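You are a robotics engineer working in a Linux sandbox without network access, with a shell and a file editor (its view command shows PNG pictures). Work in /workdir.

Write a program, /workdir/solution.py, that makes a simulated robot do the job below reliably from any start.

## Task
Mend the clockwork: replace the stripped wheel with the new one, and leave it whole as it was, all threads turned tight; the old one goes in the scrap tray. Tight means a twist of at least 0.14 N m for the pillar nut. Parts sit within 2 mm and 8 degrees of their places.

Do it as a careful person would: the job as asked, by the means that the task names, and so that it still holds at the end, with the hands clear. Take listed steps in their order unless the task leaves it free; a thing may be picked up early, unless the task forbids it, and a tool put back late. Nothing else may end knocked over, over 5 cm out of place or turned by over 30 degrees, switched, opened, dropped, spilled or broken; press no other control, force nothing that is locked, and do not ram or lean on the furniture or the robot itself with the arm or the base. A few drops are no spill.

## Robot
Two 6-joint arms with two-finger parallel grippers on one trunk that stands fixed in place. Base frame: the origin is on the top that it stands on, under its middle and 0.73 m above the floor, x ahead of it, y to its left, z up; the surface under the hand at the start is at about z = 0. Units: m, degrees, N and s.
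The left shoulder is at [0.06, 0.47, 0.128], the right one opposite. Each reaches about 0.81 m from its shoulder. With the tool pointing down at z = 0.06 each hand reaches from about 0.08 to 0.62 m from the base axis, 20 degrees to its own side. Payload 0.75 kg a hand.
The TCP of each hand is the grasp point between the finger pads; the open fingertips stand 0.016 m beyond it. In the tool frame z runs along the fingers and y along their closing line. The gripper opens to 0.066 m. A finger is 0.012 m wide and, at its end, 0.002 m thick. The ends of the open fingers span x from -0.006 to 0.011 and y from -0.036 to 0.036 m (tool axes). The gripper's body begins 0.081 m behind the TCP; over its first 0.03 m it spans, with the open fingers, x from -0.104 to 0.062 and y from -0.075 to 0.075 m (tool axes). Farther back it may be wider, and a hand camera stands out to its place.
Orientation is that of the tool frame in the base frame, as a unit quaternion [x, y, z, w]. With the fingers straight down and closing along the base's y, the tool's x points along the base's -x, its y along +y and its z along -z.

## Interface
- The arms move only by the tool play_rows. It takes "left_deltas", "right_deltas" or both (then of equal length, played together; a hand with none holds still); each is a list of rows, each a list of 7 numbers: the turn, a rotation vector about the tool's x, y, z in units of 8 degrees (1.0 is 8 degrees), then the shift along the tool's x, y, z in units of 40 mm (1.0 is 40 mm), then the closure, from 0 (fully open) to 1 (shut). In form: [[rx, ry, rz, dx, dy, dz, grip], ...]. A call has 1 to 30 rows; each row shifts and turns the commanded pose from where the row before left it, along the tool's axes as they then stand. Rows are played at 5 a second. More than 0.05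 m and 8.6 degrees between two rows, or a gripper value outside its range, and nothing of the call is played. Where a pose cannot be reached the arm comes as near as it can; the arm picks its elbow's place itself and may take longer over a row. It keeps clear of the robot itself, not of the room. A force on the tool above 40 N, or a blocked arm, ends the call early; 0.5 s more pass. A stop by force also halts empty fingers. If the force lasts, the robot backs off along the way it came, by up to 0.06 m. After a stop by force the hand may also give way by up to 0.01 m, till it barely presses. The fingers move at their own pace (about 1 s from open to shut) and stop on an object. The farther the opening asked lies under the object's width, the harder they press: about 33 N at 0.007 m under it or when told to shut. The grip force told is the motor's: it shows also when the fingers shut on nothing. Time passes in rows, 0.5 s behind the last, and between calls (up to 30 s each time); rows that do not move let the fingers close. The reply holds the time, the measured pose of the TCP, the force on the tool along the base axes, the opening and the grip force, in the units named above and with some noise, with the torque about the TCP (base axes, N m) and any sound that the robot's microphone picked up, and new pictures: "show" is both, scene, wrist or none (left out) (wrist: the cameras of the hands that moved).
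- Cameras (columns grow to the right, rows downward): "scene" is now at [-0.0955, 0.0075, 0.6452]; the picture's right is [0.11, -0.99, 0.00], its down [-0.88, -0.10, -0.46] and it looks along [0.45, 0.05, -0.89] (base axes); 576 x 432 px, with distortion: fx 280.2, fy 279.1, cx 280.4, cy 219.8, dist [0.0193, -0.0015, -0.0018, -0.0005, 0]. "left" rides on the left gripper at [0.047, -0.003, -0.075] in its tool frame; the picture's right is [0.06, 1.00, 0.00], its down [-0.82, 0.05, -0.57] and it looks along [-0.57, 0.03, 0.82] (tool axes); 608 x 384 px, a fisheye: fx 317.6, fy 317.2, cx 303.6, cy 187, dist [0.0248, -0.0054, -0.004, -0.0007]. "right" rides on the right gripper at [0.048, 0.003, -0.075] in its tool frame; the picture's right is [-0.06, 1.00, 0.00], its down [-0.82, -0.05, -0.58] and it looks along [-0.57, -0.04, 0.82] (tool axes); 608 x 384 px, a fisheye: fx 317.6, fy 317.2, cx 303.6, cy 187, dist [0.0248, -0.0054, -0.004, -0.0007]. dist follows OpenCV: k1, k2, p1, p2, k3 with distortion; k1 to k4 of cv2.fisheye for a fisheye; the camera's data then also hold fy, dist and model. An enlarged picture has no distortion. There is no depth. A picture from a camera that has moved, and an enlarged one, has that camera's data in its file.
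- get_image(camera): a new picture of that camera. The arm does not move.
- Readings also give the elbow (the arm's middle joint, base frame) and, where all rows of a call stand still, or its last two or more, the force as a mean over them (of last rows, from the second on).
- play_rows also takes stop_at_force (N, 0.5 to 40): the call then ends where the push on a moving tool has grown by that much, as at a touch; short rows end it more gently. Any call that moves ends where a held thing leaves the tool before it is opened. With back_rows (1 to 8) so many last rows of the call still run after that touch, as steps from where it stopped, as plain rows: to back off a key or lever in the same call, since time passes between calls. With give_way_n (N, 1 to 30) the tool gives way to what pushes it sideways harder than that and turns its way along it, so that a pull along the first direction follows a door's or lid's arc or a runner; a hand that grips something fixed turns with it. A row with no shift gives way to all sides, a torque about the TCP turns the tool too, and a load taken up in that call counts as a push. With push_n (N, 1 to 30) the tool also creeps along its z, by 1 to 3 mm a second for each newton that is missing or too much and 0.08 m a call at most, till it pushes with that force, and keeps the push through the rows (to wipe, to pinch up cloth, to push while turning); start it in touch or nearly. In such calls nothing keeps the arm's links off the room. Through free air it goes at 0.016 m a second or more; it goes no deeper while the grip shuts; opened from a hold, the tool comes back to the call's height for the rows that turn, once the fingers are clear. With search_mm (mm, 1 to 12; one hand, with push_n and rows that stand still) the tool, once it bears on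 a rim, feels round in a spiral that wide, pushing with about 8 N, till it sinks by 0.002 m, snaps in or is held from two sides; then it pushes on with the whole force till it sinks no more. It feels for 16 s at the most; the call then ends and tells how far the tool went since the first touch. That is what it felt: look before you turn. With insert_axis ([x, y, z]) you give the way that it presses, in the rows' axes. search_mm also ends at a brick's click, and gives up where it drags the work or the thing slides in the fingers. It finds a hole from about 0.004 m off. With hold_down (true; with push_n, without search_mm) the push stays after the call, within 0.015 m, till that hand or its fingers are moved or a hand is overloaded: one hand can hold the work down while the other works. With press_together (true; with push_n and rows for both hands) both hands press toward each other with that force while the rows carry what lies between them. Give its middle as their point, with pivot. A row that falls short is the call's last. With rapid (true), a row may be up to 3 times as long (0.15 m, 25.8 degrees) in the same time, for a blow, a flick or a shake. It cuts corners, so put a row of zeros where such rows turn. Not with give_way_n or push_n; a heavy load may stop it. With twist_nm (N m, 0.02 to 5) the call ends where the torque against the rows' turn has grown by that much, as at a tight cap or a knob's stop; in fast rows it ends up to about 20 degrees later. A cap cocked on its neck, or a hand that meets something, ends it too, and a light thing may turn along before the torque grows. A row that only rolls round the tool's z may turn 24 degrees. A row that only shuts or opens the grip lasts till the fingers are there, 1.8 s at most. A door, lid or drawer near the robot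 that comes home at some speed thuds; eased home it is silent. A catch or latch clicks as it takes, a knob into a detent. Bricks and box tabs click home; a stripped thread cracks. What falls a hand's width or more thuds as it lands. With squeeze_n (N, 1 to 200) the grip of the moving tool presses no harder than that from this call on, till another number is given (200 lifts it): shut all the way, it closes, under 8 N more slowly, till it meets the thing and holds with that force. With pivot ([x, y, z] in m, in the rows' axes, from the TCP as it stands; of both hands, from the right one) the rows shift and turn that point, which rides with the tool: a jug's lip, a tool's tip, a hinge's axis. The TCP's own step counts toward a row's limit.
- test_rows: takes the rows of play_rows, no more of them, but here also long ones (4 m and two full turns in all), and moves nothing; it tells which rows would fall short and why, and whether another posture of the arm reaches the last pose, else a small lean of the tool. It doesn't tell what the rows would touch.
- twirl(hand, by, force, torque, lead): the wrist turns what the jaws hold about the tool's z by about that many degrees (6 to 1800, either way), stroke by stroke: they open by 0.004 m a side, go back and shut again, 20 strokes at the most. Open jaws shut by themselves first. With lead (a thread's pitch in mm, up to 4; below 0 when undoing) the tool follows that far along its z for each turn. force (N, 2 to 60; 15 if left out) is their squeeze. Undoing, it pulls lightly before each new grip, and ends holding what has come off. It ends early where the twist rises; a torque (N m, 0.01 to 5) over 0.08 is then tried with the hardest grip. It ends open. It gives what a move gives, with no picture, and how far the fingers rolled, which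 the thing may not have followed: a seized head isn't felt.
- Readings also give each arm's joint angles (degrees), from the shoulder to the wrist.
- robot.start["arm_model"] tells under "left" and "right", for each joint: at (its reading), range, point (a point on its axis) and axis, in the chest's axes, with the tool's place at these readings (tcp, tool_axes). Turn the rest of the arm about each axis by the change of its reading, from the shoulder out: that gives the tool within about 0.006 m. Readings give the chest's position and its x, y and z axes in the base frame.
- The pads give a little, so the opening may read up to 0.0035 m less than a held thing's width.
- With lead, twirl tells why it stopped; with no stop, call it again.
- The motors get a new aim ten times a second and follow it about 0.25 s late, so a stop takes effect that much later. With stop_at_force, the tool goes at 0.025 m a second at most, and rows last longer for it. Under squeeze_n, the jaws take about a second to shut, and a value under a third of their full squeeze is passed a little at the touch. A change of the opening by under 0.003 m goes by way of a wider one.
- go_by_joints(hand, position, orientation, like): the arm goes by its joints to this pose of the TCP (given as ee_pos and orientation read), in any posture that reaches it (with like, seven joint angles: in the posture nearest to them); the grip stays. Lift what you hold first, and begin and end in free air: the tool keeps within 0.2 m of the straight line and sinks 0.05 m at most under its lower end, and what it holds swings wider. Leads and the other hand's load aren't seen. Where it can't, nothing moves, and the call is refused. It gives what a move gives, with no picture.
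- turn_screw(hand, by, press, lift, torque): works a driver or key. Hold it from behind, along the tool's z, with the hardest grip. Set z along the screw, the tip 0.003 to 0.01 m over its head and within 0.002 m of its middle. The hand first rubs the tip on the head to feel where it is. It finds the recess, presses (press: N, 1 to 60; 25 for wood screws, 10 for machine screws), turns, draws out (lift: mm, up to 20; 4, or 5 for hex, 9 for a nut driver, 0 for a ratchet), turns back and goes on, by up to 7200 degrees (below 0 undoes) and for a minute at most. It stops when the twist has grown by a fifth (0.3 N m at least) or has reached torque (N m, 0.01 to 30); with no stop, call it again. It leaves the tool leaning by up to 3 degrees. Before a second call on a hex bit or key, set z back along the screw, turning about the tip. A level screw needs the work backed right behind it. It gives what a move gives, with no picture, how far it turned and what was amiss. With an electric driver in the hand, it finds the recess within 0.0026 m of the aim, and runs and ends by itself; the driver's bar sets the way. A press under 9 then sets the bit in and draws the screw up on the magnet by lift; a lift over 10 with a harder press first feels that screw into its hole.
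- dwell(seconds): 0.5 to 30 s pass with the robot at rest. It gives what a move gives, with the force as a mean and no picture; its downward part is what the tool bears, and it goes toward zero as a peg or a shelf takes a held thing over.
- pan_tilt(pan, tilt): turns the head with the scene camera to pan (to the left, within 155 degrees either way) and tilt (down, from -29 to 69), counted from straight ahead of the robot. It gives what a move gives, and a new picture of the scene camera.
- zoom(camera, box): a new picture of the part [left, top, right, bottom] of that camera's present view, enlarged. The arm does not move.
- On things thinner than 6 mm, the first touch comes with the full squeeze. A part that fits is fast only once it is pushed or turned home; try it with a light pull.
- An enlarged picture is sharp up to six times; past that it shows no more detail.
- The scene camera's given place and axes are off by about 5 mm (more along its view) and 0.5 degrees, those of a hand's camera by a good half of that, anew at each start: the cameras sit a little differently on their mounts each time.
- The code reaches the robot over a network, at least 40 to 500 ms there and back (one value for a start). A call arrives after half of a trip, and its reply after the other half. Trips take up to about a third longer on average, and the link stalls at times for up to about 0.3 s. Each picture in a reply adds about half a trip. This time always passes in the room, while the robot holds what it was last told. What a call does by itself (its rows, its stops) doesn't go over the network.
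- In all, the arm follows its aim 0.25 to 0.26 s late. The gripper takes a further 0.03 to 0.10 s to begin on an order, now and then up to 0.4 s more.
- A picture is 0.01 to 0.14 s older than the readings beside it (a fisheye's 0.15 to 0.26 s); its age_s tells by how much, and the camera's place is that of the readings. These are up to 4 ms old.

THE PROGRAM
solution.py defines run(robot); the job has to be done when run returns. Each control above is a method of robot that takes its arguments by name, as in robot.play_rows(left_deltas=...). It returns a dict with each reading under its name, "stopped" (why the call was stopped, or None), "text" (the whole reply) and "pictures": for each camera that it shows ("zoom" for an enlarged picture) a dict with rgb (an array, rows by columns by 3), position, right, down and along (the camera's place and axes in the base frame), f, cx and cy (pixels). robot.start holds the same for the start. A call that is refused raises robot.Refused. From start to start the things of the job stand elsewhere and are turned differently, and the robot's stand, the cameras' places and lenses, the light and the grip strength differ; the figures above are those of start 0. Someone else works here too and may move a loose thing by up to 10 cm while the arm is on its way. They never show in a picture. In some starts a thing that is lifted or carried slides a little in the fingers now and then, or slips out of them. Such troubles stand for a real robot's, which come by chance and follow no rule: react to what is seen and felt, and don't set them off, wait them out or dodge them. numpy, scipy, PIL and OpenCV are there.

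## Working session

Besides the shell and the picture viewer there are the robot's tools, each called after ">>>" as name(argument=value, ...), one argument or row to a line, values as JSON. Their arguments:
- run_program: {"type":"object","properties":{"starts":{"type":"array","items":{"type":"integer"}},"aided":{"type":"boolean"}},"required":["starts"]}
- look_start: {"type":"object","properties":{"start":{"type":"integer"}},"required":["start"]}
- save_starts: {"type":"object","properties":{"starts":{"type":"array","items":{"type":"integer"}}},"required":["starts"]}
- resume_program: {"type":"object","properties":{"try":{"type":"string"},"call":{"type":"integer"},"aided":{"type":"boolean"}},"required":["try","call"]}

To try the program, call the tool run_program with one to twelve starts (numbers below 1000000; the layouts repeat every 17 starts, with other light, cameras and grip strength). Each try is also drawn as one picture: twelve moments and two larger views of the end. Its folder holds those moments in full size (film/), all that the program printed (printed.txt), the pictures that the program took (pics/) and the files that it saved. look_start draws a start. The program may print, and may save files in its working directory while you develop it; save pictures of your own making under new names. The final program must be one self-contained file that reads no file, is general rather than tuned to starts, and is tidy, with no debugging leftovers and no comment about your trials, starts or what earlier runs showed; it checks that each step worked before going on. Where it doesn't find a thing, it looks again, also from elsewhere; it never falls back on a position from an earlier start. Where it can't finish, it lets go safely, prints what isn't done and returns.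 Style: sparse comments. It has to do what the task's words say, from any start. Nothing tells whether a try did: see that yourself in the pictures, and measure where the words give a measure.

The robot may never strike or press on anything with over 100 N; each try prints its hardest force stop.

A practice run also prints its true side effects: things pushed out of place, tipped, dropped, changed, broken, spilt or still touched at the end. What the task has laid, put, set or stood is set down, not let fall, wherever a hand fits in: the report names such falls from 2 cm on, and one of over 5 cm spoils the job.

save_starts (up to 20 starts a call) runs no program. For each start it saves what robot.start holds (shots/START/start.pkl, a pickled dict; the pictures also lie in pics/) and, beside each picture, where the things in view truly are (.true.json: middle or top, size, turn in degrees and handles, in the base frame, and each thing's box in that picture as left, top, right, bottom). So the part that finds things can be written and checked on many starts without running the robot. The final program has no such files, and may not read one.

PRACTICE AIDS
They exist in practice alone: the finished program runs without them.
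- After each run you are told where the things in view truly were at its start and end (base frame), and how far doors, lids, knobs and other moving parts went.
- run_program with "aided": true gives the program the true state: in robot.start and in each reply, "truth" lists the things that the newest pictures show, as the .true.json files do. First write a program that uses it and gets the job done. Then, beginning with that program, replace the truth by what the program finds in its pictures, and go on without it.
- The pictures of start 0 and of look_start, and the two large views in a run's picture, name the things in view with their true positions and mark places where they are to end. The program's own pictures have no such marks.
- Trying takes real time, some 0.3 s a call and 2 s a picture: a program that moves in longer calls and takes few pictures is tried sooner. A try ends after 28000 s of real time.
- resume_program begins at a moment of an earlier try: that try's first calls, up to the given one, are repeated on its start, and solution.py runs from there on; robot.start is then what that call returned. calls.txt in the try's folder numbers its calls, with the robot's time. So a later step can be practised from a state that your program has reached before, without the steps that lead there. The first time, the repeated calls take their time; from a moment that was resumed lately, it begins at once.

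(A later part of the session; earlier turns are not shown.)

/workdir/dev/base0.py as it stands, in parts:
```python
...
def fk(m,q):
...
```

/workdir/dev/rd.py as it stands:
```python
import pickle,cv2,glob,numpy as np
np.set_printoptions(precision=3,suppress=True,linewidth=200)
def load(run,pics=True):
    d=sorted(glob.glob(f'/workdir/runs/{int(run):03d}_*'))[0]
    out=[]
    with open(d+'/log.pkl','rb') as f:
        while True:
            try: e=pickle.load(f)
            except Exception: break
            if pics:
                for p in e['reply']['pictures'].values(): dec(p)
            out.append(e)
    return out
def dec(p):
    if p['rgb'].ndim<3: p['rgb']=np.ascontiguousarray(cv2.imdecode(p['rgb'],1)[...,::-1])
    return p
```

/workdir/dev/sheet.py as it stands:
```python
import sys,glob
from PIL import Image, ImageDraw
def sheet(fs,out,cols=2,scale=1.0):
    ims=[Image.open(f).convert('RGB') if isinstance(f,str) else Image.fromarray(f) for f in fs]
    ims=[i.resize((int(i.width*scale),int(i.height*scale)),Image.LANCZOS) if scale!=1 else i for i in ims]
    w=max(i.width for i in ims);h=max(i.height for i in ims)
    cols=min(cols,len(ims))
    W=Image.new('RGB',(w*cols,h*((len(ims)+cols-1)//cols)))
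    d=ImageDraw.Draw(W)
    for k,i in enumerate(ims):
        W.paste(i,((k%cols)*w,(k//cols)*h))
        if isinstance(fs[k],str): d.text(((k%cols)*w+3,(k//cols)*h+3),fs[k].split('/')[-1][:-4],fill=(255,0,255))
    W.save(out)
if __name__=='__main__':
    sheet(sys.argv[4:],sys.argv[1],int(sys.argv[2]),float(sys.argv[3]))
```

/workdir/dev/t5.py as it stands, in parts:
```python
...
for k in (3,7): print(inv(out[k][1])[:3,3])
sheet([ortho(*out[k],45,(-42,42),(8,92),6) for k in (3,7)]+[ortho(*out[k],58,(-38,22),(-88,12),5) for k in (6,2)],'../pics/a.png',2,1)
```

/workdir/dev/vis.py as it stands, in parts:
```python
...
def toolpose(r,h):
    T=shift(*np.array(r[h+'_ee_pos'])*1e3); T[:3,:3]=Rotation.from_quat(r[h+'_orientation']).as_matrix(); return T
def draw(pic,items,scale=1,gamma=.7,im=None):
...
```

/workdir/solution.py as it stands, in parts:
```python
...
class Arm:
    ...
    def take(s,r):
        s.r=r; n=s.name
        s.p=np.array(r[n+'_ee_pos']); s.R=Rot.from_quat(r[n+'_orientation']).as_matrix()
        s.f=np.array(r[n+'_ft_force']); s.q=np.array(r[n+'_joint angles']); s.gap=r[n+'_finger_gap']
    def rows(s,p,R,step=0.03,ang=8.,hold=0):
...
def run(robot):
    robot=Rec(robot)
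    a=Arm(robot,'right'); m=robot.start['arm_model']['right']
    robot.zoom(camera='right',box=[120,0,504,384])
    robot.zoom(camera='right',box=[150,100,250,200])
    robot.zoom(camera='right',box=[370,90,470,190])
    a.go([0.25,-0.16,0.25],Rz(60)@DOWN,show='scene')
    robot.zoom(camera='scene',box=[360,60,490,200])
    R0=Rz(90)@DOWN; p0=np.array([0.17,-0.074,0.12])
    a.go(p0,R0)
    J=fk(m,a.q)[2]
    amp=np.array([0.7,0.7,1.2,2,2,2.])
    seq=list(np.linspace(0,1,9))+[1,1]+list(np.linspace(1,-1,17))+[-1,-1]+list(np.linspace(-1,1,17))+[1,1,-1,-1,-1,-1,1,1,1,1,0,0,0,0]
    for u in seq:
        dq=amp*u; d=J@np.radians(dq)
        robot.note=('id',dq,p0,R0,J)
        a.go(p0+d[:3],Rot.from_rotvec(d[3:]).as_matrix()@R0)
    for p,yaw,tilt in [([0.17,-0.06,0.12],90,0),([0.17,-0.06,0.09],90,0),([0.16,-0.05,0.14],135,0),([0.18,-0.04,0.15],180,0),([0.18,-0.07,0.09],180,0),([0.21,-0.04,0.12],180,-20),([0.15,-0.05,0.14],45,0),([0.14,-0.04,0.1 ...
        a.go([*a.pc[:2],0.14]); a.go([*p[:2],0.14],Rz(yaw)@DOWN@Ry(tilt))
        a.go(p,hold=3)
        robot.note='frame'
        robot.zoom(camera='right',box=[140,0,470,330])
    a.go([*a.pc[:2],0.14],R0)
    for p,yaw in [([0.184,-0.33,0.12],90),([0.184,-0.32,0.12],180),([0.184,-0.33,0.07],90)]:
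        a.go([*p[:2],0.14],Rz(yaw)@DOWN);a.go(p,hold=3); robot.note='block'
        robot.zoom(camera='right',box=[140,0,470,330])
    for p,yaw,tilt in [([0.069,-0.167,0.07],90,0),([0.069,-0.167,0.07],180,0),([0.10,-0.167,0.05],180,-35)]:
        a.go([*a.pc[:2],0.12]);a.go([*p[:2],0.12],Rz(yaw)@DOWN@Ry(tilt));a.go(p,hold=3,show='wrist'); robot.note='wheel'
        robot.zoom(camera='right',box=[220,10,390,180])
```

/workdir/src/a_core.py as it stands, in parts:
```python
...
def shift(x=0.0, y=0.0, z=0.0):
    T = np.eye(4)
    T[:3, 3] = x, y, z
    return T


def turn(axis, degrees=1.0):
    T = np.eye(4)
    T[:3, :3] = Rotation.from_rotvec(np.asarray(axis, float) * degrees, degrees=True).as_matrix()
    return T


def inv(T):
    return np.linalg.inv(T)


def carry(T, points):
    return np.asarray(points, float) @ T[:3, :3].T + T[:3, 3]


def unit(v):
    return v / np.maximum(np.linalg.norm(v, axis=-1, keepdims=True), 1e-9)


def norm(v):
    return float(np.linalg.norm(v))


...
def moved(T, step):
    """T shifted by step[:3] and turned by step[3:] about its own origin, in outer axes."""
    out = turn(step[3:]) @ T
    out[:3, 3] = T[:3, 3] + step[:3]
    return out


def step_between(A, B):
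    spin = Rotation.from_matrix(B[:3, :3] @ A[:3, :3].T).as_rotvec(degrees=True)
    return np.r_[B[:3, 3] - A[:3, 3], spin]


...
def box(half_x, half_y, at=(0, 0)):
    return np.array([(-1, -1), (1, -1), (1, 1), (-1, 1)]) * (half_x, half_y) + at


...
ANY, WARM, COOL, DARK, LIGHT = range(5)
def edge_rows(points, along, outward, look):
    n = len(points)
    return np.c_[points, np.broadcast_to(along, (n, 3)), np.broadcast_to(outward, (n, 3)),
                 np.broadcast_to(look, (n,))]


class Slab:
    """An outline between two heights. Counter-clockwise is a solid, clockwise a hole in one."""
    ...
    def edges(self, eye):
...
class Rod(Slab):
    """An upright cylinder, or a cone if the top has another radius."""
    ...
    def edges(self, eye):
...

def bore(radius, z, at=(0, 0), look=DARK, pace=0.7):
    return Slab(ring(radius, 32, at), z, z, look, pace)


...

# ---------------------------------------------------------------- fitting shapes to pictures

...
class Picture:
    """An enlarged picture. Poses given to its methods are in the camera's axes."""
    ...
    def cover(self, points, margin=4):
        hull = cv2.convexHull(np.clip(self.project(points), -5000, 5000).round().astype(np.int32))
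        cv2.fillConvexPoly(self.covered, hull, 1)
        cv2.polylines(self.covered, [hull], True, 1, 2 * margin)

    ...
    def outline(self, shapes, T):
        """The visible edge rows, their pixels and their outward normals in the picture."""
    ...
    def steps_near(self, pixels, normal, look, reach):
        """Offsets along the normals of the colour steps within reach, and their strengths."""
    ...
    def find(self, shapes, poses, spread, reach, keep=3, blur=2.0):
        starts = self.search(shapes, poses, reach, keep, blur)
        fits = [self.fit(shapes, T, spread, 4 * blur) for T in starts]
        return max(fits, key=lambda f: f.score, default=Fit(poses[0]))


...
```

View /workdir/pics/a.png

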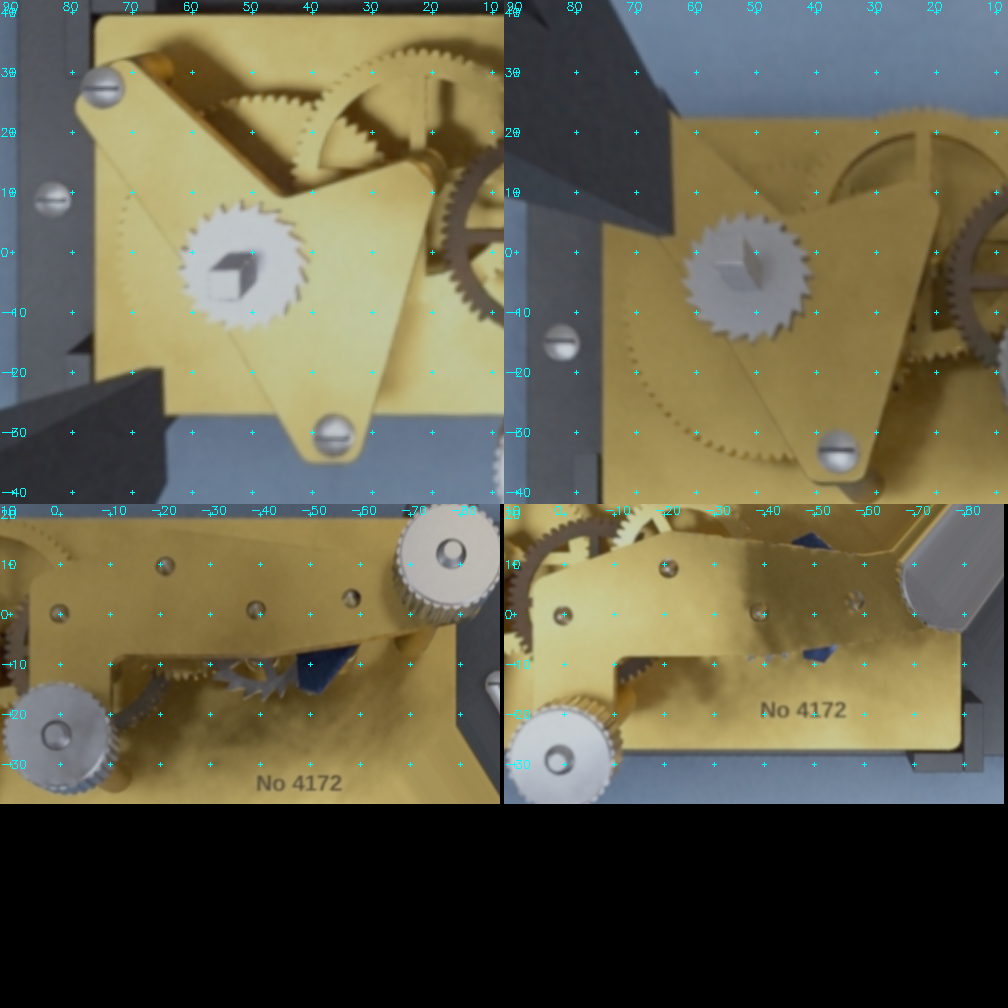

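```bash
cd /workdir/dev; cat > ba.py <<'E'
from vis import *
def ba(views,build,par,free,reaches=(6,4,2.5,1.6,1.6),sp=(10,4),prior=1.5):
    """views: list of [pic,T,state]; build(par,state)->shapes; par: dict name->float or array"""
    par={k:np.array(v,float) for k,v in par.items()}
    idx=[(k,i) for k in free for i in range(par[k].size)]
    x0=np.array([par[k].flat[i] for k,i in idx]); n=len(idx)
    def allrows(sh,eye): return np.concatenate([s.edges(eye) for s in sh])
    for reach in reaches:
        width=max(reach/2,.8); D=[]; cache={}
        for pic,T,st in views:
            key=repr(st)
            if key not in cache:
                L=[build(par,st)]
                for k,i in idx:
                    p2={a:b.copy() for a,b in par.items()}; p2[k].flat[i]+=1e-6; L.append(build(p2,st))
                cache[key]=L
            L=cache[key]; eye=inv(T)[:3,3]; R=allrows(L[0],eye)
            rows,px,nm=pic.outline(L[0],T)
            look={r[:9].tobytes():j for j,r in enumerate(R)}; sel=[look[r[:9].tobytes()] for r in rows]
            o,s=pic.steps_near(px,nm,rows[:,9],int(np.ceil(reach))+1)
            P=carry(T,rows[:,:3]); pull=np.c_[nm,-(nm*P[:,:2]).sum(1)/P[:,2]]*pic.f/P[:,2:]
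            J=np.c_[pull,np.radians(np.cross(P-T[:3,3],pull))]
            Jp=np.zeros((len(rows),n))
            for j in range(n):
                R2=allrows(L[j+1],eye)
                if len(R2)==len(R):
                    d=(R2[sel,:3]-rows[:,:3])/1e-6; d[abs(d).max(1)>100]=0
                    Jp[:,j]=((d@T[:3,:3].T)*pull).sum(1)
            D.append((o,s,J,Jp))
        N=n+6*len(views); x=np.zeros(N); cur=np.array([par[k].flat[i] for k,i in idx])
        for it in range(8):
            H=np.diag(np.r_[np.full(n,1/prior**2),np.tile(np.repeat(1/np.array(sp,float)**2,3),len(views))]); g=-H@x; g[:n]+=(x0-cur)/prior**2; sc=[]
            for v,(o,s,J,Jp) in enumerate(D):
                ii=np.r_[np.arange(n),n+6*v+np.arange(6)].astype(int); A=np.c_[Jp,J]
                miss=o-(A@x[ii])[:,None]; m=s*np.exp(-.5*(miss/width)**2); sh=m**2/((m**2).sum(1,keepdims=True)+.03)
                H[np.ix_(ii,ii)]+=A.T@(A*sh.sum(1)[:,None])/(2*width)**2; g[ii]+=A.T@(sh*miss).sum(1)/(2*width)**2; sc.append(m.max(1).mean())
            x+=np.linalg.solve(H,g)
        for j,(k,i) in enumerate(idx): par[k].flat[i]+=x[j]
        for v in range(len(views)): views[v][1]=moved(views[v][1],x[n+6*v:n+6*v+6])
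    sd=np.sqrt(np.diag(inv(H)))
    print('scores',np.round(sc,2))
    for k in free: print(k,'=',np.round(par[k],2).tolist(),' sd %.2f'%max(sd[j] for j,(a,_) in enumerate(idx) if a==k))
    return par
E
cat > t6.py <<'E'
from ba import *
out=pickle.load(open('v5.pkl','rb'))
bb=(np.array([(-35,41),(-35,32.5),(12.5,19.5),(15.5,22.5),(9.3,44),(32.5,71),(25,80),(-12,54)])-(50,-2))*1.025+(50,-2)
par=dict(hold=[44,110,4],bb=bb,bz=40.4,rat=[-3,52,42.3,10.2],scr=[(-32.2,37),(27,76.5)],scz=41.3,scrr=3.6,hs=[102,5,3.6],nut=[(-26,-2),(8,-76)],nr=9.8,nz=67,nh=3,holes=[(0,0),(9,-21),(1,-39),(2.5,-58)],hr=1.9,br=[(8,6),(-33,6),(-33,-10),(-8.3,-10),(-8.3,-42),(-1,-84),(16,-84),(12,-60),(17,-21)],top=58,plate=[38,87])
def build(p,st):
    S=[Slab(box(*p['plate']),16,19,WARM,2.5),Slab(box(*p['hold'][:2]),0,p['hold'][2],DARK,4),Slab(p['bb'],p['bz']-3,p['bz'],ANY,2.5),Rod(p['rat'][3],p['bz'],p['rat'][2],COOL,2,p['rat'][:2])]
    S+=[bore(p['scrr'],p['scz'],a,COOL,1.2) for a in p['scr']]+[bore(p['hs'][2],p['hs'][1],(0,g*p['hs'][0]),LIGHT,1.2) for g in (1,-1)]
    S+=[Slab(box(9,10,(35*a,83*b)),4,19,ANY,0) for a in (1,-1) for b in (1,-1)]
    S+=[Rod(p['nr'],58,p['nz'],COOL,1.5,a) for a in p['nut']]+[bore(p['nh'],p['nz'],a,DARK) for a in p['nut']]
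    S+=[bore(p['hr'],p['top'],a,ANY) for a in p['holes']]+[Slab(p['br'],55,p['top'],ANY,2)]
    return S
V=[[p,T,0] for p,T in out]
for k in (8,5): V[k][1]=inv(moved(V[k][0].read,np.array([-4,4,3,1,-2.5,1.9])))@shift(171,-35,0); V[k][1]=V[k][0].find(build({a:np.array(b) for a,b in par.items()},0),[V[k][1]@shift(0,0,z) for z in (-2,0,2)],(5,1),20).pose
par=ba(V,build,par,[k for k in par if k not in ('plate',)])
pickle.dump((V,par),open('v6.pkl','wb'))
L=[e for e in load(5,False)]; m=L[0]['reply']['arm_model']['right']
import base0
k=0
for a,e in zip(L,L[1:]):
    if e['note']=='frame':
        pic,T,_=V[k];k+=1
        tool=toolpose(a['reply'],'right'); Mn=inv(tool)@pic.read
        Mt=moved(Mn,np.array([.8,-1.7,-2.6,0,.2,-.4]))
        d=step_between(tool,shift(171,-35,0)@inv(T)@inv(Mt)); J=base0.fk(m,a['reply']['right_joint angles'])[2]
        print(d,np.degrees(np.linalg.solve(J,np.r_[d[:3]/1e3,np.radians(d[3:])])),Mn[:3,3])
sheet([draw(p,[(build(par,0),T)],1.4)[:620] for p,T,_ in (V[1],V[4])],'../pics/a.png',2,1)
E
time python3 t6.py
```

```text
scores [0.71 0.67 0.66 0.6  0.59 0.63 0.65 0.66 0.6  0.63]
hold = [43.88, 108.78, 5.21]  sd 0.13
bb = [[-37.29, 41.94], [-36.61, 33.26], [10.17, 19.95], [14.61, 24.68], [7.85, 46.46], [32.54, 73.1], [24.06, 82.15], [-13.93, 56.21]]  sd 1.22
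bz = 40.61  sd 0.11
rat = [-3.08, 52.3, 43.07, 9.94]  sd 0.16
scr = [[-32.15, 37.36], [27.14, 76.3]]  sd 0.17
scz = 41.75  sd 0.16
scrr = 3.54  sd 0.05
hs = [101.22, 5.83, 3.49]  sd 0.22
nut = [[-26.16, -1.72], [7.94, -76.17]]  sd 0.11
nr = 10.13  sd 0.02
nz = 66.9  sd 0.09
nh = 2.92  sd 0.03
holes = [[-0.05, 0.28], [9.4, -20.84], [0.67, -38.91], [2.96, -58.03]]  sd 0.11
hr = 1.97  sd 0.02
br = [[7.01, 6.24], [-32.97, 6.41], [-32.99, -9.55], [-8.23, -9.83], [-7.99, -42.07], [-0.79, -83.63], [15.34, -83.8], [12.08, -59.87], [17.04, -20.69]]  sd 1.50
top = 58.28  sd 0.07
[-1.6009  6.7618  2.1283  1.1461 -2.466   1.5508] [ 1.4236 -0.1106 -0.2375 -2.1588 -1.4     0.4458] [ 47.3851   2.5652 -74.3308]
[-2.0299  7.0699  2.1329  1.1839 -2.4119  1.78  ] [ 1.46   -0.1221 -0.2289 -2.1619 -1.416   0.444 ] [ 47.1851   2.3652 -74.3279]
[-1.7741  6.224   2.1269  1.2554 -2.2548  1.3754] [ 1.3075 -0.1751 -0.1492 -1.9468 -1.4159  0.3516] [ 47.5747   2.3599 -74.4332]
[-1.4332  5.8736  2.0394  0.9224 -1.9882  1.2799] [ 1.1317  0.003  -0.3955 -1.6972 -1.0177  0.122 ] [ 48.1525   2.6999 -74.4848]
[-1.7459  5.8552  2.0226  1.0732 -1.8797  1.7601] [ 1.1686 -0.1979 -0.1008 -1.6079 -1.2644 -0.0054] [ 47.8581   2.6114 -74.4366]
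[-2.0163  3.9892 -1.1613  0.348  -2.1248  1.0916] [ 1.1759 -0.1318 -0.0269 -1.6972 -1.179   0.0707] [ 48.0972   2.6884 -74.6711]
[-1.3203  6.5708  2.4239  1.1276 -2.6826  1.3575] [ 1.4718 -0.0468 -0.3947 -2.4357 -1.2262  0.6396] [ 46.9793   2.7631 -74.276 ]
[-1.5702  6.9539  2.3595  0.8697 -2.6981  1.2964] [ 1.5162  0.2632 -0.8378 -2.529  -0.7694  0.6844] [ 47.0418   3.046  -74.1069]
[-1.7255  7.0417  2.0081  0.9687 -2.669   1.8171] [ 1.611   0.0775 -0.4966 -2.5961 -1.0832  0.7578] [ 47.0533   2.9825 -74.3453]
[-3.3232  5.7478  2.1093  0.9218 -2.5062  1.7657] [ 1.8002 -0.1878  0.0536 -2.3364 -1.8482  0.7886] [ 48.0993   2.2314 -74.2168]
real	0m7.807s
user	0m8.487s
sys	0m0.136s
```

View /workdir/pics/a.png

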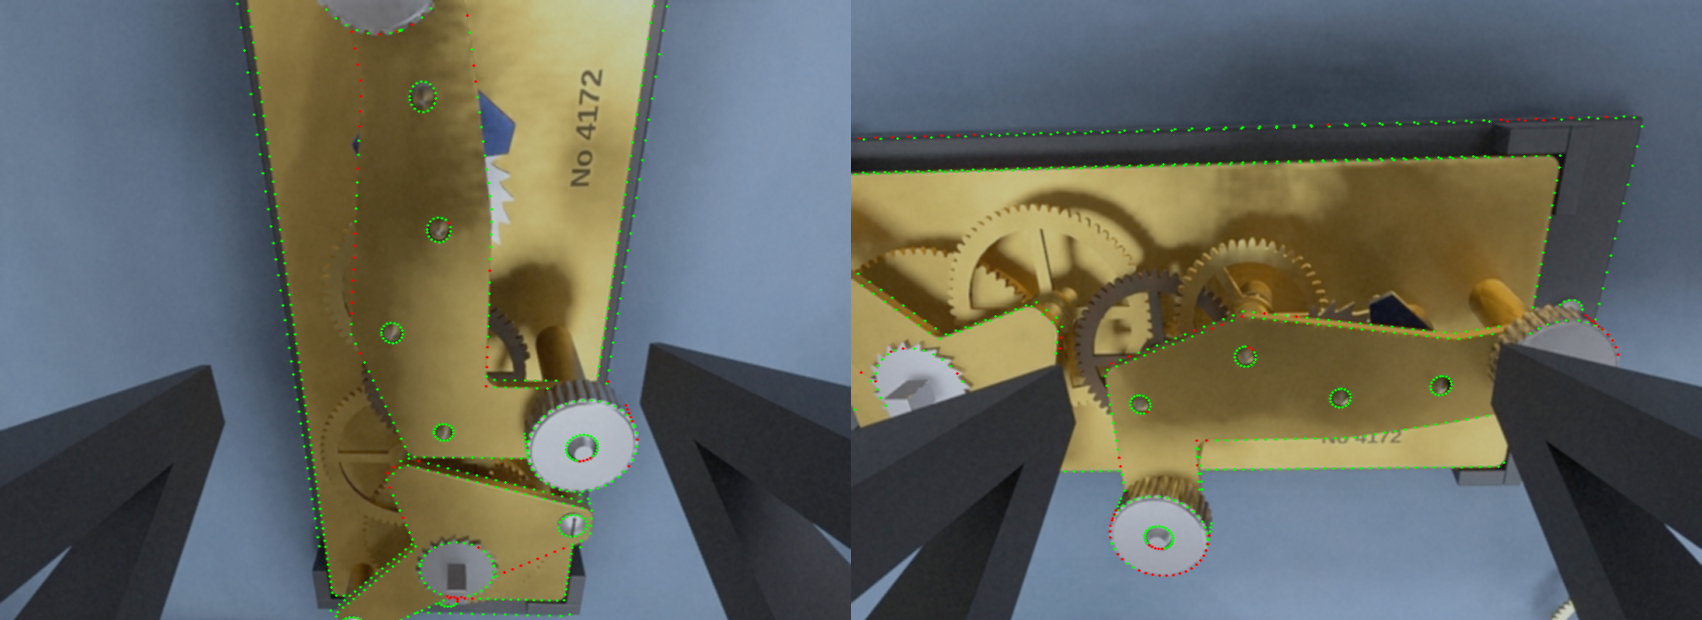

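```bash
cd /workdir; (head -2; echo ...; tail -8) < runs/004_start0/calls.txt; cat > src/b_model.py <<'E'


# ---------------------------------------------------------------- the clockwork's parts

# The frame's origin is on the table under the middle of its plate, with y toward the barrel.
PLATE_TOP, BUSH_TOP, BRIDGE_LOW, BRIDGE_TOP, STUD_TOP = 19.0, 28.0, 55.2, 58.2, 69.2
PILLARS = [(-26.1, -1.8), (7.95, -76.1)]
BUSHES = [(0.0, 0.25), (9.4, -20.85), (0.7, -38.9), (2.95, -58.0)]
BARREL_BRIDGE = [(-37.3, 41.9), (-36.6, 33.3), (10.2, 19.95), (14.6, 24.7), (7.85, 46.5), (32.5, 73.1),
                 (24.1, 82.15), (-13.9, 56.2)]
FRAME = [Slab(box(38, 87), 16, PLATE_TOP, WARM, 2.0),
         Slab(box(43.9, 108.8), 0, 5.2, DARK, 4.0),
         Slab(BARREL_BRIDGE, 37.6, 40.6, ANY, 2.5),
         Rod(9.95, 40.6, 43.1, COOL, 2.0, (-3.1, 52.3)),
         *[bore(3.55, 41.75, at, COOL, 1.2) for at in [(-32.15, 37.35), (27.15, 76.3)]],
         *[bore(3.5, 5.8, (0, y), LIGHT, 1.2) for y in (-101.2, 101.2)],
         *[Slab(box(9, 10, (x, y)), 5, 18.9, pace=0) for x in (-35, 35) for y in (-83, 83)]]
NUT = [Rod(10.1, 0, 8.8, COOL, 1.0), bore(2.9, 8.8)]
BRIDGE_OUTLINE = [(7.0, 6.25), (-33.0, 6.4), (-33.0, -9.6), (-8.2, -9.8), (-8.0, -42.1), (-0.8, -83.7),
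                  (15.3, -83.8), (12.1, -59.9), (17.05, -20.7)]
BRIDGE = [Slab(BRIDGE_OUTLINE, 0, 3, ANY, 1.5), *[bore(1.97, 3, at, ANY) for at in BUSHES]]
BLOCK_TOP = 18.0
BLOCK_HOLES = [(x, y) for x in (-24, 24) for y in (-48, 0, 48)]
BLOCK = [Slab(box(46, 72), 0, BLOCK_TOP, WARM, 2.0, foot=False), *[bore(2, BLOCK_TOP, at) for at in BLOCK_HOLES]]
E
python3 - <<'E'
s=open('/workdir/src/a_core.py').read()
s=s.replace('''def bore(''','''class Placed:
    """A shape at a pose of its own among other shapes."""

    def __init__(self, shape, T):
        self.shape, self.pose, self.back, self.solid = shape, T, inv(T), shape.solid

    def edges(self, eye):
        rows, R = self.shape.edges(carry(self.back, eye)), self.pose[:3, :3]
        return np.c_[carry(self.pose, rows[:, :3]), rows[:, 3:6] @ R.T, rows[:, 6:9] @ R.T, rows[:, 9]]

    def hides(self, points, eye):
        return self.shape.hides(carry(self.back, points), carry(self.back, eye))


def placed(shapes, T):
    return [Placed(shape, T) for shape in shapes]


def bore(''')
open('/workdir/src/a_core.py','w').write(s)
E
cat > src/c_arm.py <<'E'


# ---------------------------------------------------------------- arms

class Trouble(Exception):
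    """A step did not work out."""


FULL_GAP = 66.0
FINGERTIP = 16.0
HAND_VIEW = [180, 0, 430, 250]
WIDE_VIEW = [120, 0, 490, 370]


def hand_down(x, y, z, yaw=90.0, lean=0.0):
    """Fingers down, the camera looking toward yaw; lean tips the wrist back toward the camera."""
    return shift(x, y, z) @ turn(Z, yaw) @ turn(Y, 180 - lean)


class FingerOutline:
    solid = False

    def __init__(self, gap):
        rows = []
        for side in (1, -1):
            for a, b, outward, count in [((9.0, 0, 15.85), (-1.3, 0, 16), Z, 20),
                                         ((-1.3, 0, 16), (-12.5, 0, -50), -X, 45),
                                         ((9.0, 0.3, 16), (17.4, 10.2, -19), X + Y, 20)]:
                a, b = ((np.array(p) + Y * gap / 2) * (1, side, 1) for p in (a, b))
                points = a + np.linspace(0.1, 0.9, count)[:, None] * (b - a)
                rows.append(edge_rows(points, unit(b - a), outward * (1, side, 1), DARK))
        self.rows = np.concatenate(rows)

    def edges(self, eye):
        return self.rows


class Arm:
    """One arm. Its read pose is corrected from pictures, and its aim allows for joint friction."""

    JOINTS = (0, 1, 3, 4, 5, 6)

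    def __init__(self, robot, side):
        self.robot, self.side = robot, side
        self.links = robot.start["arm_model"][side]
        self.chest = np.array(robot.start["chest position"]) * 1000
        self.shoulder = self.chest + np.array(self.links["point"][1]) * 1000
        self.note(robot.start)
        self.aim = self.read
        self.grip = 0.0
        self.mount = np.eye(4)
        # How far each joint stays behind its aim when it turns backward, and when it turns forward.
        self.lag = np.array([[-0.3, -0.8, -0.4, 0.3, -0.25, -0.5], [0.22, 0.45, 0.12, 0.7, 0.2, 0.3]])
        # Offsets of the six joints, then x, y and yaw of the table as the scene camera sees it.
        self.errors = np.zeros(9)
        self.doubt = np.diag([1.5, 0.7, 0.7, 2.5, 2.5, 2.5, 6, 6, 0.6]) ** 2
        self.rest_error = np.zeros(6)
        self.part = None

    def note(self, reply):
        self.reply = reply
        self.read = shift(*np.array(reply[self.side + "_ee_pos"]) * 1000)
        self.read[:3, :3] = Rotation.from_quat(reply[self.side + "_orientation"]).as_matrix()
        self.gap = reply[self.side + "_finger_gap"] * 1000
        self.angles = np.array(reply[self.side + "_joint angles"])[list(self.JOINTS)]
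        self.jacobian = self.jacobian_at(self.angles)
        return reply

    def jacobian_at(self, angles):
        T, axes, points = np.eye(4), [], []
        for joint, angle in zip(self.JOINTS, angles):
            axis, point = unit(np.array(self.links["axis"][joint])), np.array(self.links["point"][joint]) * 1000
            axes.append(T[:3, :3] @ axis)
            points.append(carry(T, point))
            T = T @ shift(*point) @ turn(axis, angle - self.links["at"][joint]) @ shift(*-point)
        tcp = carry(T, np.array(self.links["tcp"]) * 1000)
        return np.c_[np.radians(np.cross(axes, tcp - points)), axes].T

    # Where the hand truly is

    def error_effects(self):
        yaw = np.r_[np.radians(np.cross(Z, self.read[:3, 3])), Z]
        return np.c_[self.jacobian, np.eye(6)[:, :2], yaw]

    @property
    def pose(self):
        return moved(self.read, self.error_effects() @ self.errors + self.rest_error)

    def correct(self, pose, which=(0, 1, 2, 3, 4, 5)):
        """Take in the given components of a hand pose that was measured from a picture."""
        which = list(which)
        A = self.error_effects()
        seen = step_between(self.read, self.pose)
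        seen[which] = step_between(self.read, pose)[which]
        doubt = self.doubt + np.diag([0.03] * 6 + [0] * 3) ** 2
        noise = np.diag(np.repeat([1.0, 0.3], 3)[which]) ** 2
        gain = doubt @ A[which].T @ inv(A[which] @ doubt @ A[which].T + noise)
        self.errors = self.errors + gain @ (seen - A @ self.errors)[which]
        self.doubt = doubt - gain @ A[which] @ doubt
        self.rest_error = seen - A @ self.errors

    def look(self, view=HAND_VIEW):
        picture = Picture(self.robot.zoom(camera=self.side, box=view)["pictures"]["zoom"])
        finger = np.array([(9, 0, 16), (-1.3, 0, 16), (9, 1.5, 16), (-12.5, 0, -50), (19, 13, -25),
                           (0, 40, -50), (19, 35, -40)]) + Y * self.gap / 2
        for side in (1, -1):
            picture.cover(carry(inv(self.mount), finger * (1, side, 1)))
        picture.camera = self.pose @ self.mount
        return picture

    def find_mount(self):
        """Find where the camera sits on the hand from the outline of the open fingers."""
        picture = Picture(self.robot.zoom(camera=self.side, box=WIDE_VIEW)["pictures"]["zoom"])
        given = inv(picture.read) @ self.read
        fingers = [FingerOutline(self.gap)]
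        fit = picture.find(fingers, [shift(z=z) @ given for z in range(-9, 10, 3)], (5, 0.4), 36, keep=5)
        fit = picture.fit(fingers, fit.pose, (5, 0.4), 4, expected=given)
        self.mount = inv(fit.pose)
        return fit.score > 0.55

    # Moving

    def play(self, aims, **options):
        rows = []
        for aim in aims:
            step = step_between(self.aim, aim)
            count = max(1, int(np.ceil(max(norm(step[:3]) / 38, norm(step[3:]) / 7.8))))
            for _ in range(count):
                R = self.aim[:3, :3]
                rows.append(np.r_[R.T @ step[3:] / count / 8, R.T @ step[:3] / count / 40, self.grip].tolist())
                self.aim = moved(self.aim, step / count)
        for first in range(0, len(rows), 30):
            reply = self.note(self.robot.play_rows(**{self.side + "_deltas": rows[first:first + 30]}, **options))
            if reply["stopped"]:
                self.aim = self.read
                raise Trouble(f"the {self.side} arm was stopped: {reply['stopped']}")

    def open_to(self, gap, **options):
        self.grip = float(np.clip(1 - gap / FULL_GAP, 0, 1))
        self.play([self.aim], **options)

    def turn_joints(self, turns, pace=4.0):
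        """A short move. Each joint's aim first takes up its friction, so that all start together."""
        start, J = self.read, self.jacobian
        way = np.sign(turns) * (np.abs(turns) > 0.02)
        lag = np.where(way > 0, self.lag[1], np.where(way < 0, self.lag[0], self.lag.mean(0)))
        step = J @ turns
        count = max(1, int(np.ceil(max(norm(step[:3]), 3 * norm(step[3:])) / pace)))
        self.play([moved(start, J @ lag + step * k / count) for k in [*range(count > 1 and 0 or (count == 1), count + 1), count]])
        behind = np.linalg.solve(self.jacobian, step_between(self.read, self.aim))
        for joint in np.flatnonzero(way):
            row = int(way[joint] > 0)
            self.lag[row, joint] += 0.6 * np.clip(behind[joint] - self.lag[row, joint], -0.5, 0.5)

    def plan(self, goal, point, height=0.7, tilt=0.7):
        """Joint turns toward a goal, exact sideways at a point of the tool. The big joints move
        in jerks, so they are left alone while height and tilt are within their allowances."""
        lever = np.eye(6)
        lever[:3, 3:] = np.radians(np.cross(np.eye(3), self.pose[:3, :3] @ point)).T
        weigh = lever / np.array([0.1, 0.1, height, tilt, tilt, 0.3])[:, None]
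        J, error = weigh @ self.jacobian, weigh @ step_between(self.pose, goal)
        plans = []
        for big in ([], [0], [1], [2], [0, 1], [0, 2], [1, 2], [0, 1, 2]):
            turns = np.zeros(6)
            turns[big + [3, 4, 5]] = np.linalg.lstsq(J[:, big + [3, 4, 5]], error, rcond=None)[0]
            plans.append((norm(J @ turns - error) ** 2 + len(big), turns))
        return min(plans, key=lambda p: p[0])[1]

    def miss(self, goal, point):
        return np.r_[carry(goal, point) - carry(self.pose, point), step_between(self.pose, goal)[3:]]

    def near(self, goal, point, side, height, tilt, yaw):
        miss = self.miss(goal, point)
        return norm(miss[:2]) < side and abs(miss[2]) < 1.3 * height and norm(miss[3:5]) < 1.7 * tilt and abs(miss[5]) < yaw

    def settle(self, goal, point=FINGERTIP * Z, side=0.3, height=0.7, tilt=0.7, yaw=1.0, tries=6):
        for _ in range(tries):
            if self.near(goal, point, side, height, tilt, yaw):
                return
            turns = self.plan(goal, point, height, tilt)
            self.turn_joints(turns)
            trace("   settle", turns, "->", self.miss(goal, point))

    def glide(self, *goals, pace=25.0):
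        """A long move through free air, along straight lines."""
        correction = step_between(self.pose, self.read)
        aims, last = [], self.aim
        for goal in goals:
            step = step_between(last, moved(goal, correction))
            count = int(np.ceil(1.4 * max(norm(step[:3]) / pace, norm(step[3:]) / 7.5))) + 1
            share = (1 - np.cos(np.linspace(0, np.pi, count + 1)[1:])) / 2
            aims += [moved(last, step * s) for s in share]
            last = aims[-1]
        self.play(aims + [last])

    def renew_aim(self):
        """After a call that moved by itself, give the arm an aim that is known again."""
        aim = moved(self.read, self.jacobian @ self.lag.mean(0))
        self.note(self.robot.go_by_joints(hand=self.side, position=(aim[:3, 3] / 1000).tolist(),
                                          orientation=Rotation.from_matrix(aim[:3, :3]).as_quat().tolist()))
        self.aim = aim
E
cat > dev/harness.py <<'E'


import pickle as _pk, time as _tm, glob as _gl, os as _os
np.set_printoptions(precision=2, suppress=True, linewidth=200)
_REC=[None]
def trace(*a):
    with open('trace.txt','a') as f: print('[%d]'%(_REC[0].n if _REC[0] else 0),*[('%.2f'%x if isinstance(x,float) else x) for x in a],file=f)
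class Rec:
    def __init__(s,robot,n=0):
        s._r=robot; s.start=robot.start; s.Refused=robot.Refused; s.n=n; s.f=open('log.pkl','wb'); s.note=None; s._put('start',{},robot.start); _REC[0]=s; s.truth=robot.start.get('truth')
    def _put(s,name,k,r):
        r=dict(r); r['pictures']={c:{**p,'rgb':cv2.imencode('.jpg',p['rgb'][...,::-1],[cv2.IMWRITE_JPEG_QUALITY,98,cv2.IMWRITE_JPEG_SAMPLING_FACTOR,cv2.IMWRITE_JPEG_SAMPLING_FACTOR_444])[1]} for c,p in (r.get('pictures') or {}).items()}
        _pk.dump(dict(n=s.n,name=name,args=k,reply=r,note=s.note,wall=_tm.time()),s.f); s.f.flush(); s.note=None
    def __reduce__(s): return (int,())
    def __getattr__(s,name):
        fn=getattr(s._r,name)
        def call(**k):
            s.n+=1
            try: r=fn(**k)
            except s.Refused as e:
                trace('REFUSED',name,e); raise
            s._put(name,k,r)
            if r.get('truth'): s.truth=r['truth']
            odd=[l for l in r['text'].split('\n') if not l.startswith(('time','left_','right_','chest','head pan','right joints allow','left joints allow')) and 'f, cx and cy' not in l]
            if odd or r['stopped']: trace('  TEXT',name,odd,r['stopped'])
            return r
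        return call
def keep(tag,**k):
    with open('keep.pkl','ab') as f: _pk.dump(dict(n=_REC[0].n,tag=tag,**k),f)
def _enc(o,memo):
    if isinstance(o,Rec): return ('@rec',)
    for k,v in globals().items():
        if k.isupper() and v is o and isinstance(o,list): return ('@g',k)
    if isinstance(o,(list,tuple)): return ('@s',type(o).__name__,[_enc(x,memo) for x in o])
    if isinstance(o,dict): return ('@d',[(k,_enc(v,memo)) for k,v in o.items()])
    if type(o).__name__ in globals() and hasattr(o,'__dict__') and not isinstance(o,Rotation):
        if id(o) in memo: return ('@r',memo[id(o)])
        memo[id(o)]=len(memo); return ('@o',type(o).__name__,memo[id(o)],_enc(o.__dict__,memo))
    return ('@v',o)
def _dec(e,memo):
    t=e[0]
    if t=='@rec': return _REC[0]
    if t=='@g': return globals()[e[1]]
    if t=='@s': return (list if e[1]=='list' else tuple)(_dec(x,memo) for x in e[2])
    if t=='@d': return {k:_dec(v,memo) for k,v in e[1]}
    if t=='@r': return memo[e[1]]
    if t=='@o':
        o=object.__new__(globals()[e[1]]); memo[e[2]]=o; o.__dict__.update(_dec(e[3],memo)); return o
    return e[1]
def checkpoint(tag,state):
    _pk.dump(_enc(state,{}),open('cp_%d.pkl'%_REC[0].n,'wb')); trace('CHECKPOINT',tag)
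def restore(robot,run,n):
    rec=Rec(robot,n)
    return rec,_dec(_pk.load(open(_gl.glob('/workdir/runs/%03d_*/cp_%d.pkl'%(run,n))[0],'rb')),{})
def true_pose(name,k=0):
    t=[t for t in _REC[0].truth if t['name']==name and 'centre' in t][k]
    return shift(*np.array(t['centre'][:2])*1000)@turn(Z,t['yaw']+90)
E
cat > dev/e1.py <<'E'
def run(robot):
    robot=Rec(robot)
    a=Arm(robot,'right'); F=true_pose('brass frame')
    trace(a.find_mount(),a.mount[:3,3])
    S=FRAME+placed(BRIDGE,shift(z=BRIDGE_LOW))+sum([placed(NUT,shift(*p,BRIDGE_TOP)) for p in PILLARS],[])
    a.glide(F@hand_down(0,-50,200),F@hand_down(0,-50,135))
    def fix(first=False):
        pic=a.look(WIDE_VIEW if first else HAND_VIEW); T=inv(pic.camera)@F
        if first:
            f=pic.find(S,[T@shift(z=z)@turn(Z,y) for z in (-8,0,8) for y in range(-6,7,2)],(10,4),70,5,3)
            f=pic.fit(S,f.pose,(10,4),6)
        else: f=pic.find(S,[T],(3,.5),16,2)
        P=F@inv(f.pose)@inv(a.mount); trace('fix',f.score,step_between(a.pose,P)); a.correct(P)
    fix(True); fix()
    G=F@hand_down(*PILLARS[1],92)
    a.glide(F@hand_down(*PILLARS[1],105))
    rng=np.random.default_rng(0)
    for k in range(9):
        g=moved(G,np.r_[rng.normal(size=3)*[(1,1,0),(.5,.5,0),(3,3,3)][k%3],0,0,0])
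        trace('goal',a.miss(g,FINGERTIP*Z))
        a.settle(g,side=.2); fix()
    trace(a.lag,a.errors)
    a.open_to(32); trace('gap',a.gap)
    a.settle(G); fix()
    G=F@hand_down(*PILLARS[1],BRIDGE_TOP+1.5+FINGERTIP)
    a.settle(G); fix(); a.settle(G)
    checkpoint('nut',(a,F))
    trace('before',a.read[:3,3],a.angles,a.reply['time'])
    r=a.note(robot.twirl(hand='right',by=-1800,force=20,lead=-1))
    trace('after',a.read[:3,3],a.angles,a.gap,r['time'])
    a.look(); robot.get_image(camera='scene')
    trace([t for t in robot.truth if 'nut' in t['name']])
E
cat > dev/mk.sh <<'E'
#!/bin/bash
cd /workdir; cat src/[a-y]_*.py dev/harness.py dev/$1.py > solution.py; python3 -c "import ast;ast.parse(open('solution.py').read())"; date
E
chmod +x dev/mk.sh; dev/mk.sh e1
```

```text
1 0.8 s play_rows
2 1.6 s play_rows
...
50 48.7 s zoom
51 49.9 s play_rows
52 50.2 s zoom
53 50.4 s zoom
54 50.6 s zoom
55 51.2 s zoom
56 52.4 s dwell
57 52.6 s test_rows
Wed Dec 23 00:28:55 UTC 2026
```

>>> run_program(
  starts=[0],
  aided=true,
)

```text
start 0: the program ran to its end; ended at 136 s after 73 calls; force stops 0; side effects: t nut2 is still touched; picture: runs/006_start0/film.png
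truly, at the start (base frame, m): new wheel middle [0.069, -0.167, 0.021], turned 124.0 degrees; fourth wheel middle [0.18, -0.056, 0.04], turned -90.0 degrees; escape wheel middle [0.172, -0.074, 0.04], turned -90.0 degrees; blue anchor middle [0.173, -0.089, 0.04], turned -90.0 degrees; train bridge middle [0.163, -0.074, 0.057], turned -90.0 degrees; pillar nut middle [0.145, -0.037, 0.063], turned -90.0 degrees; pillar nut middle [0.179, -0.111, 0.063], turned -90.0 degrees; stripped wheel middle [0.171, -0.035, 0.04], turned -90.0 degrees; scrap tray top [0.112, 0.3, 0.004], turned -78.0 degrees; brass frame middle [0.171, -0.035, 0.043], turned -90.0 degrees; leaflet middle [0.322, 0.302, 0.133], turned -88.0 degrees; arbor block middle [0.184, -0.324, 0.009], turned -68.0 degrees; bridge rest middle [0.103, 0.173, 0.007], turned -64.0 degrees; scrap tray middle [0.112, 0.3, 0.011], turned -78.0 degrees
truly, at the end (base frame, m): new wheel middle [0.069, -0.167, 0.021], turned 124.0 degrees; fourth wheel middle [0.18, -0.056, 0.04], turned -91.0 degrees; escape wheel middle [0.171, -0.074, 0.04], turned -89.0 degrees; blue anchor middle [0.173, -0.089, 0.04], turned -90.0 degrees; train bridge middle [0.163, -0.074, 0.057], turned -90.0 degrees; pillar nut middle [0.145, -0.037, 0.063], turned -89.0 degrees; pillar nut middle [0.179, -0.111, 0.063], turned -83.0 degrees; stripped wheel middle [0.171, -0.036, 0.04], turned -90.0 degrees; scrap tray top [0.112, 0.3, 0.004], turned -78.0 degrees; brass frame middle [0.171, -0.035, 0.043], turned -90.0 degrees; arbor block middle [0.184, -0.324, 0.009], turned -68.0 degrees; bridge rest middle [0.103, 0.173, 0.007], turned -64.0 degrees; leaflet middle [0.322, 0.302, 0.133], turned -88.0 degrees; scrap tray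 middle [0.112, 0.3, 0.011], turned -78.0 degrees
```

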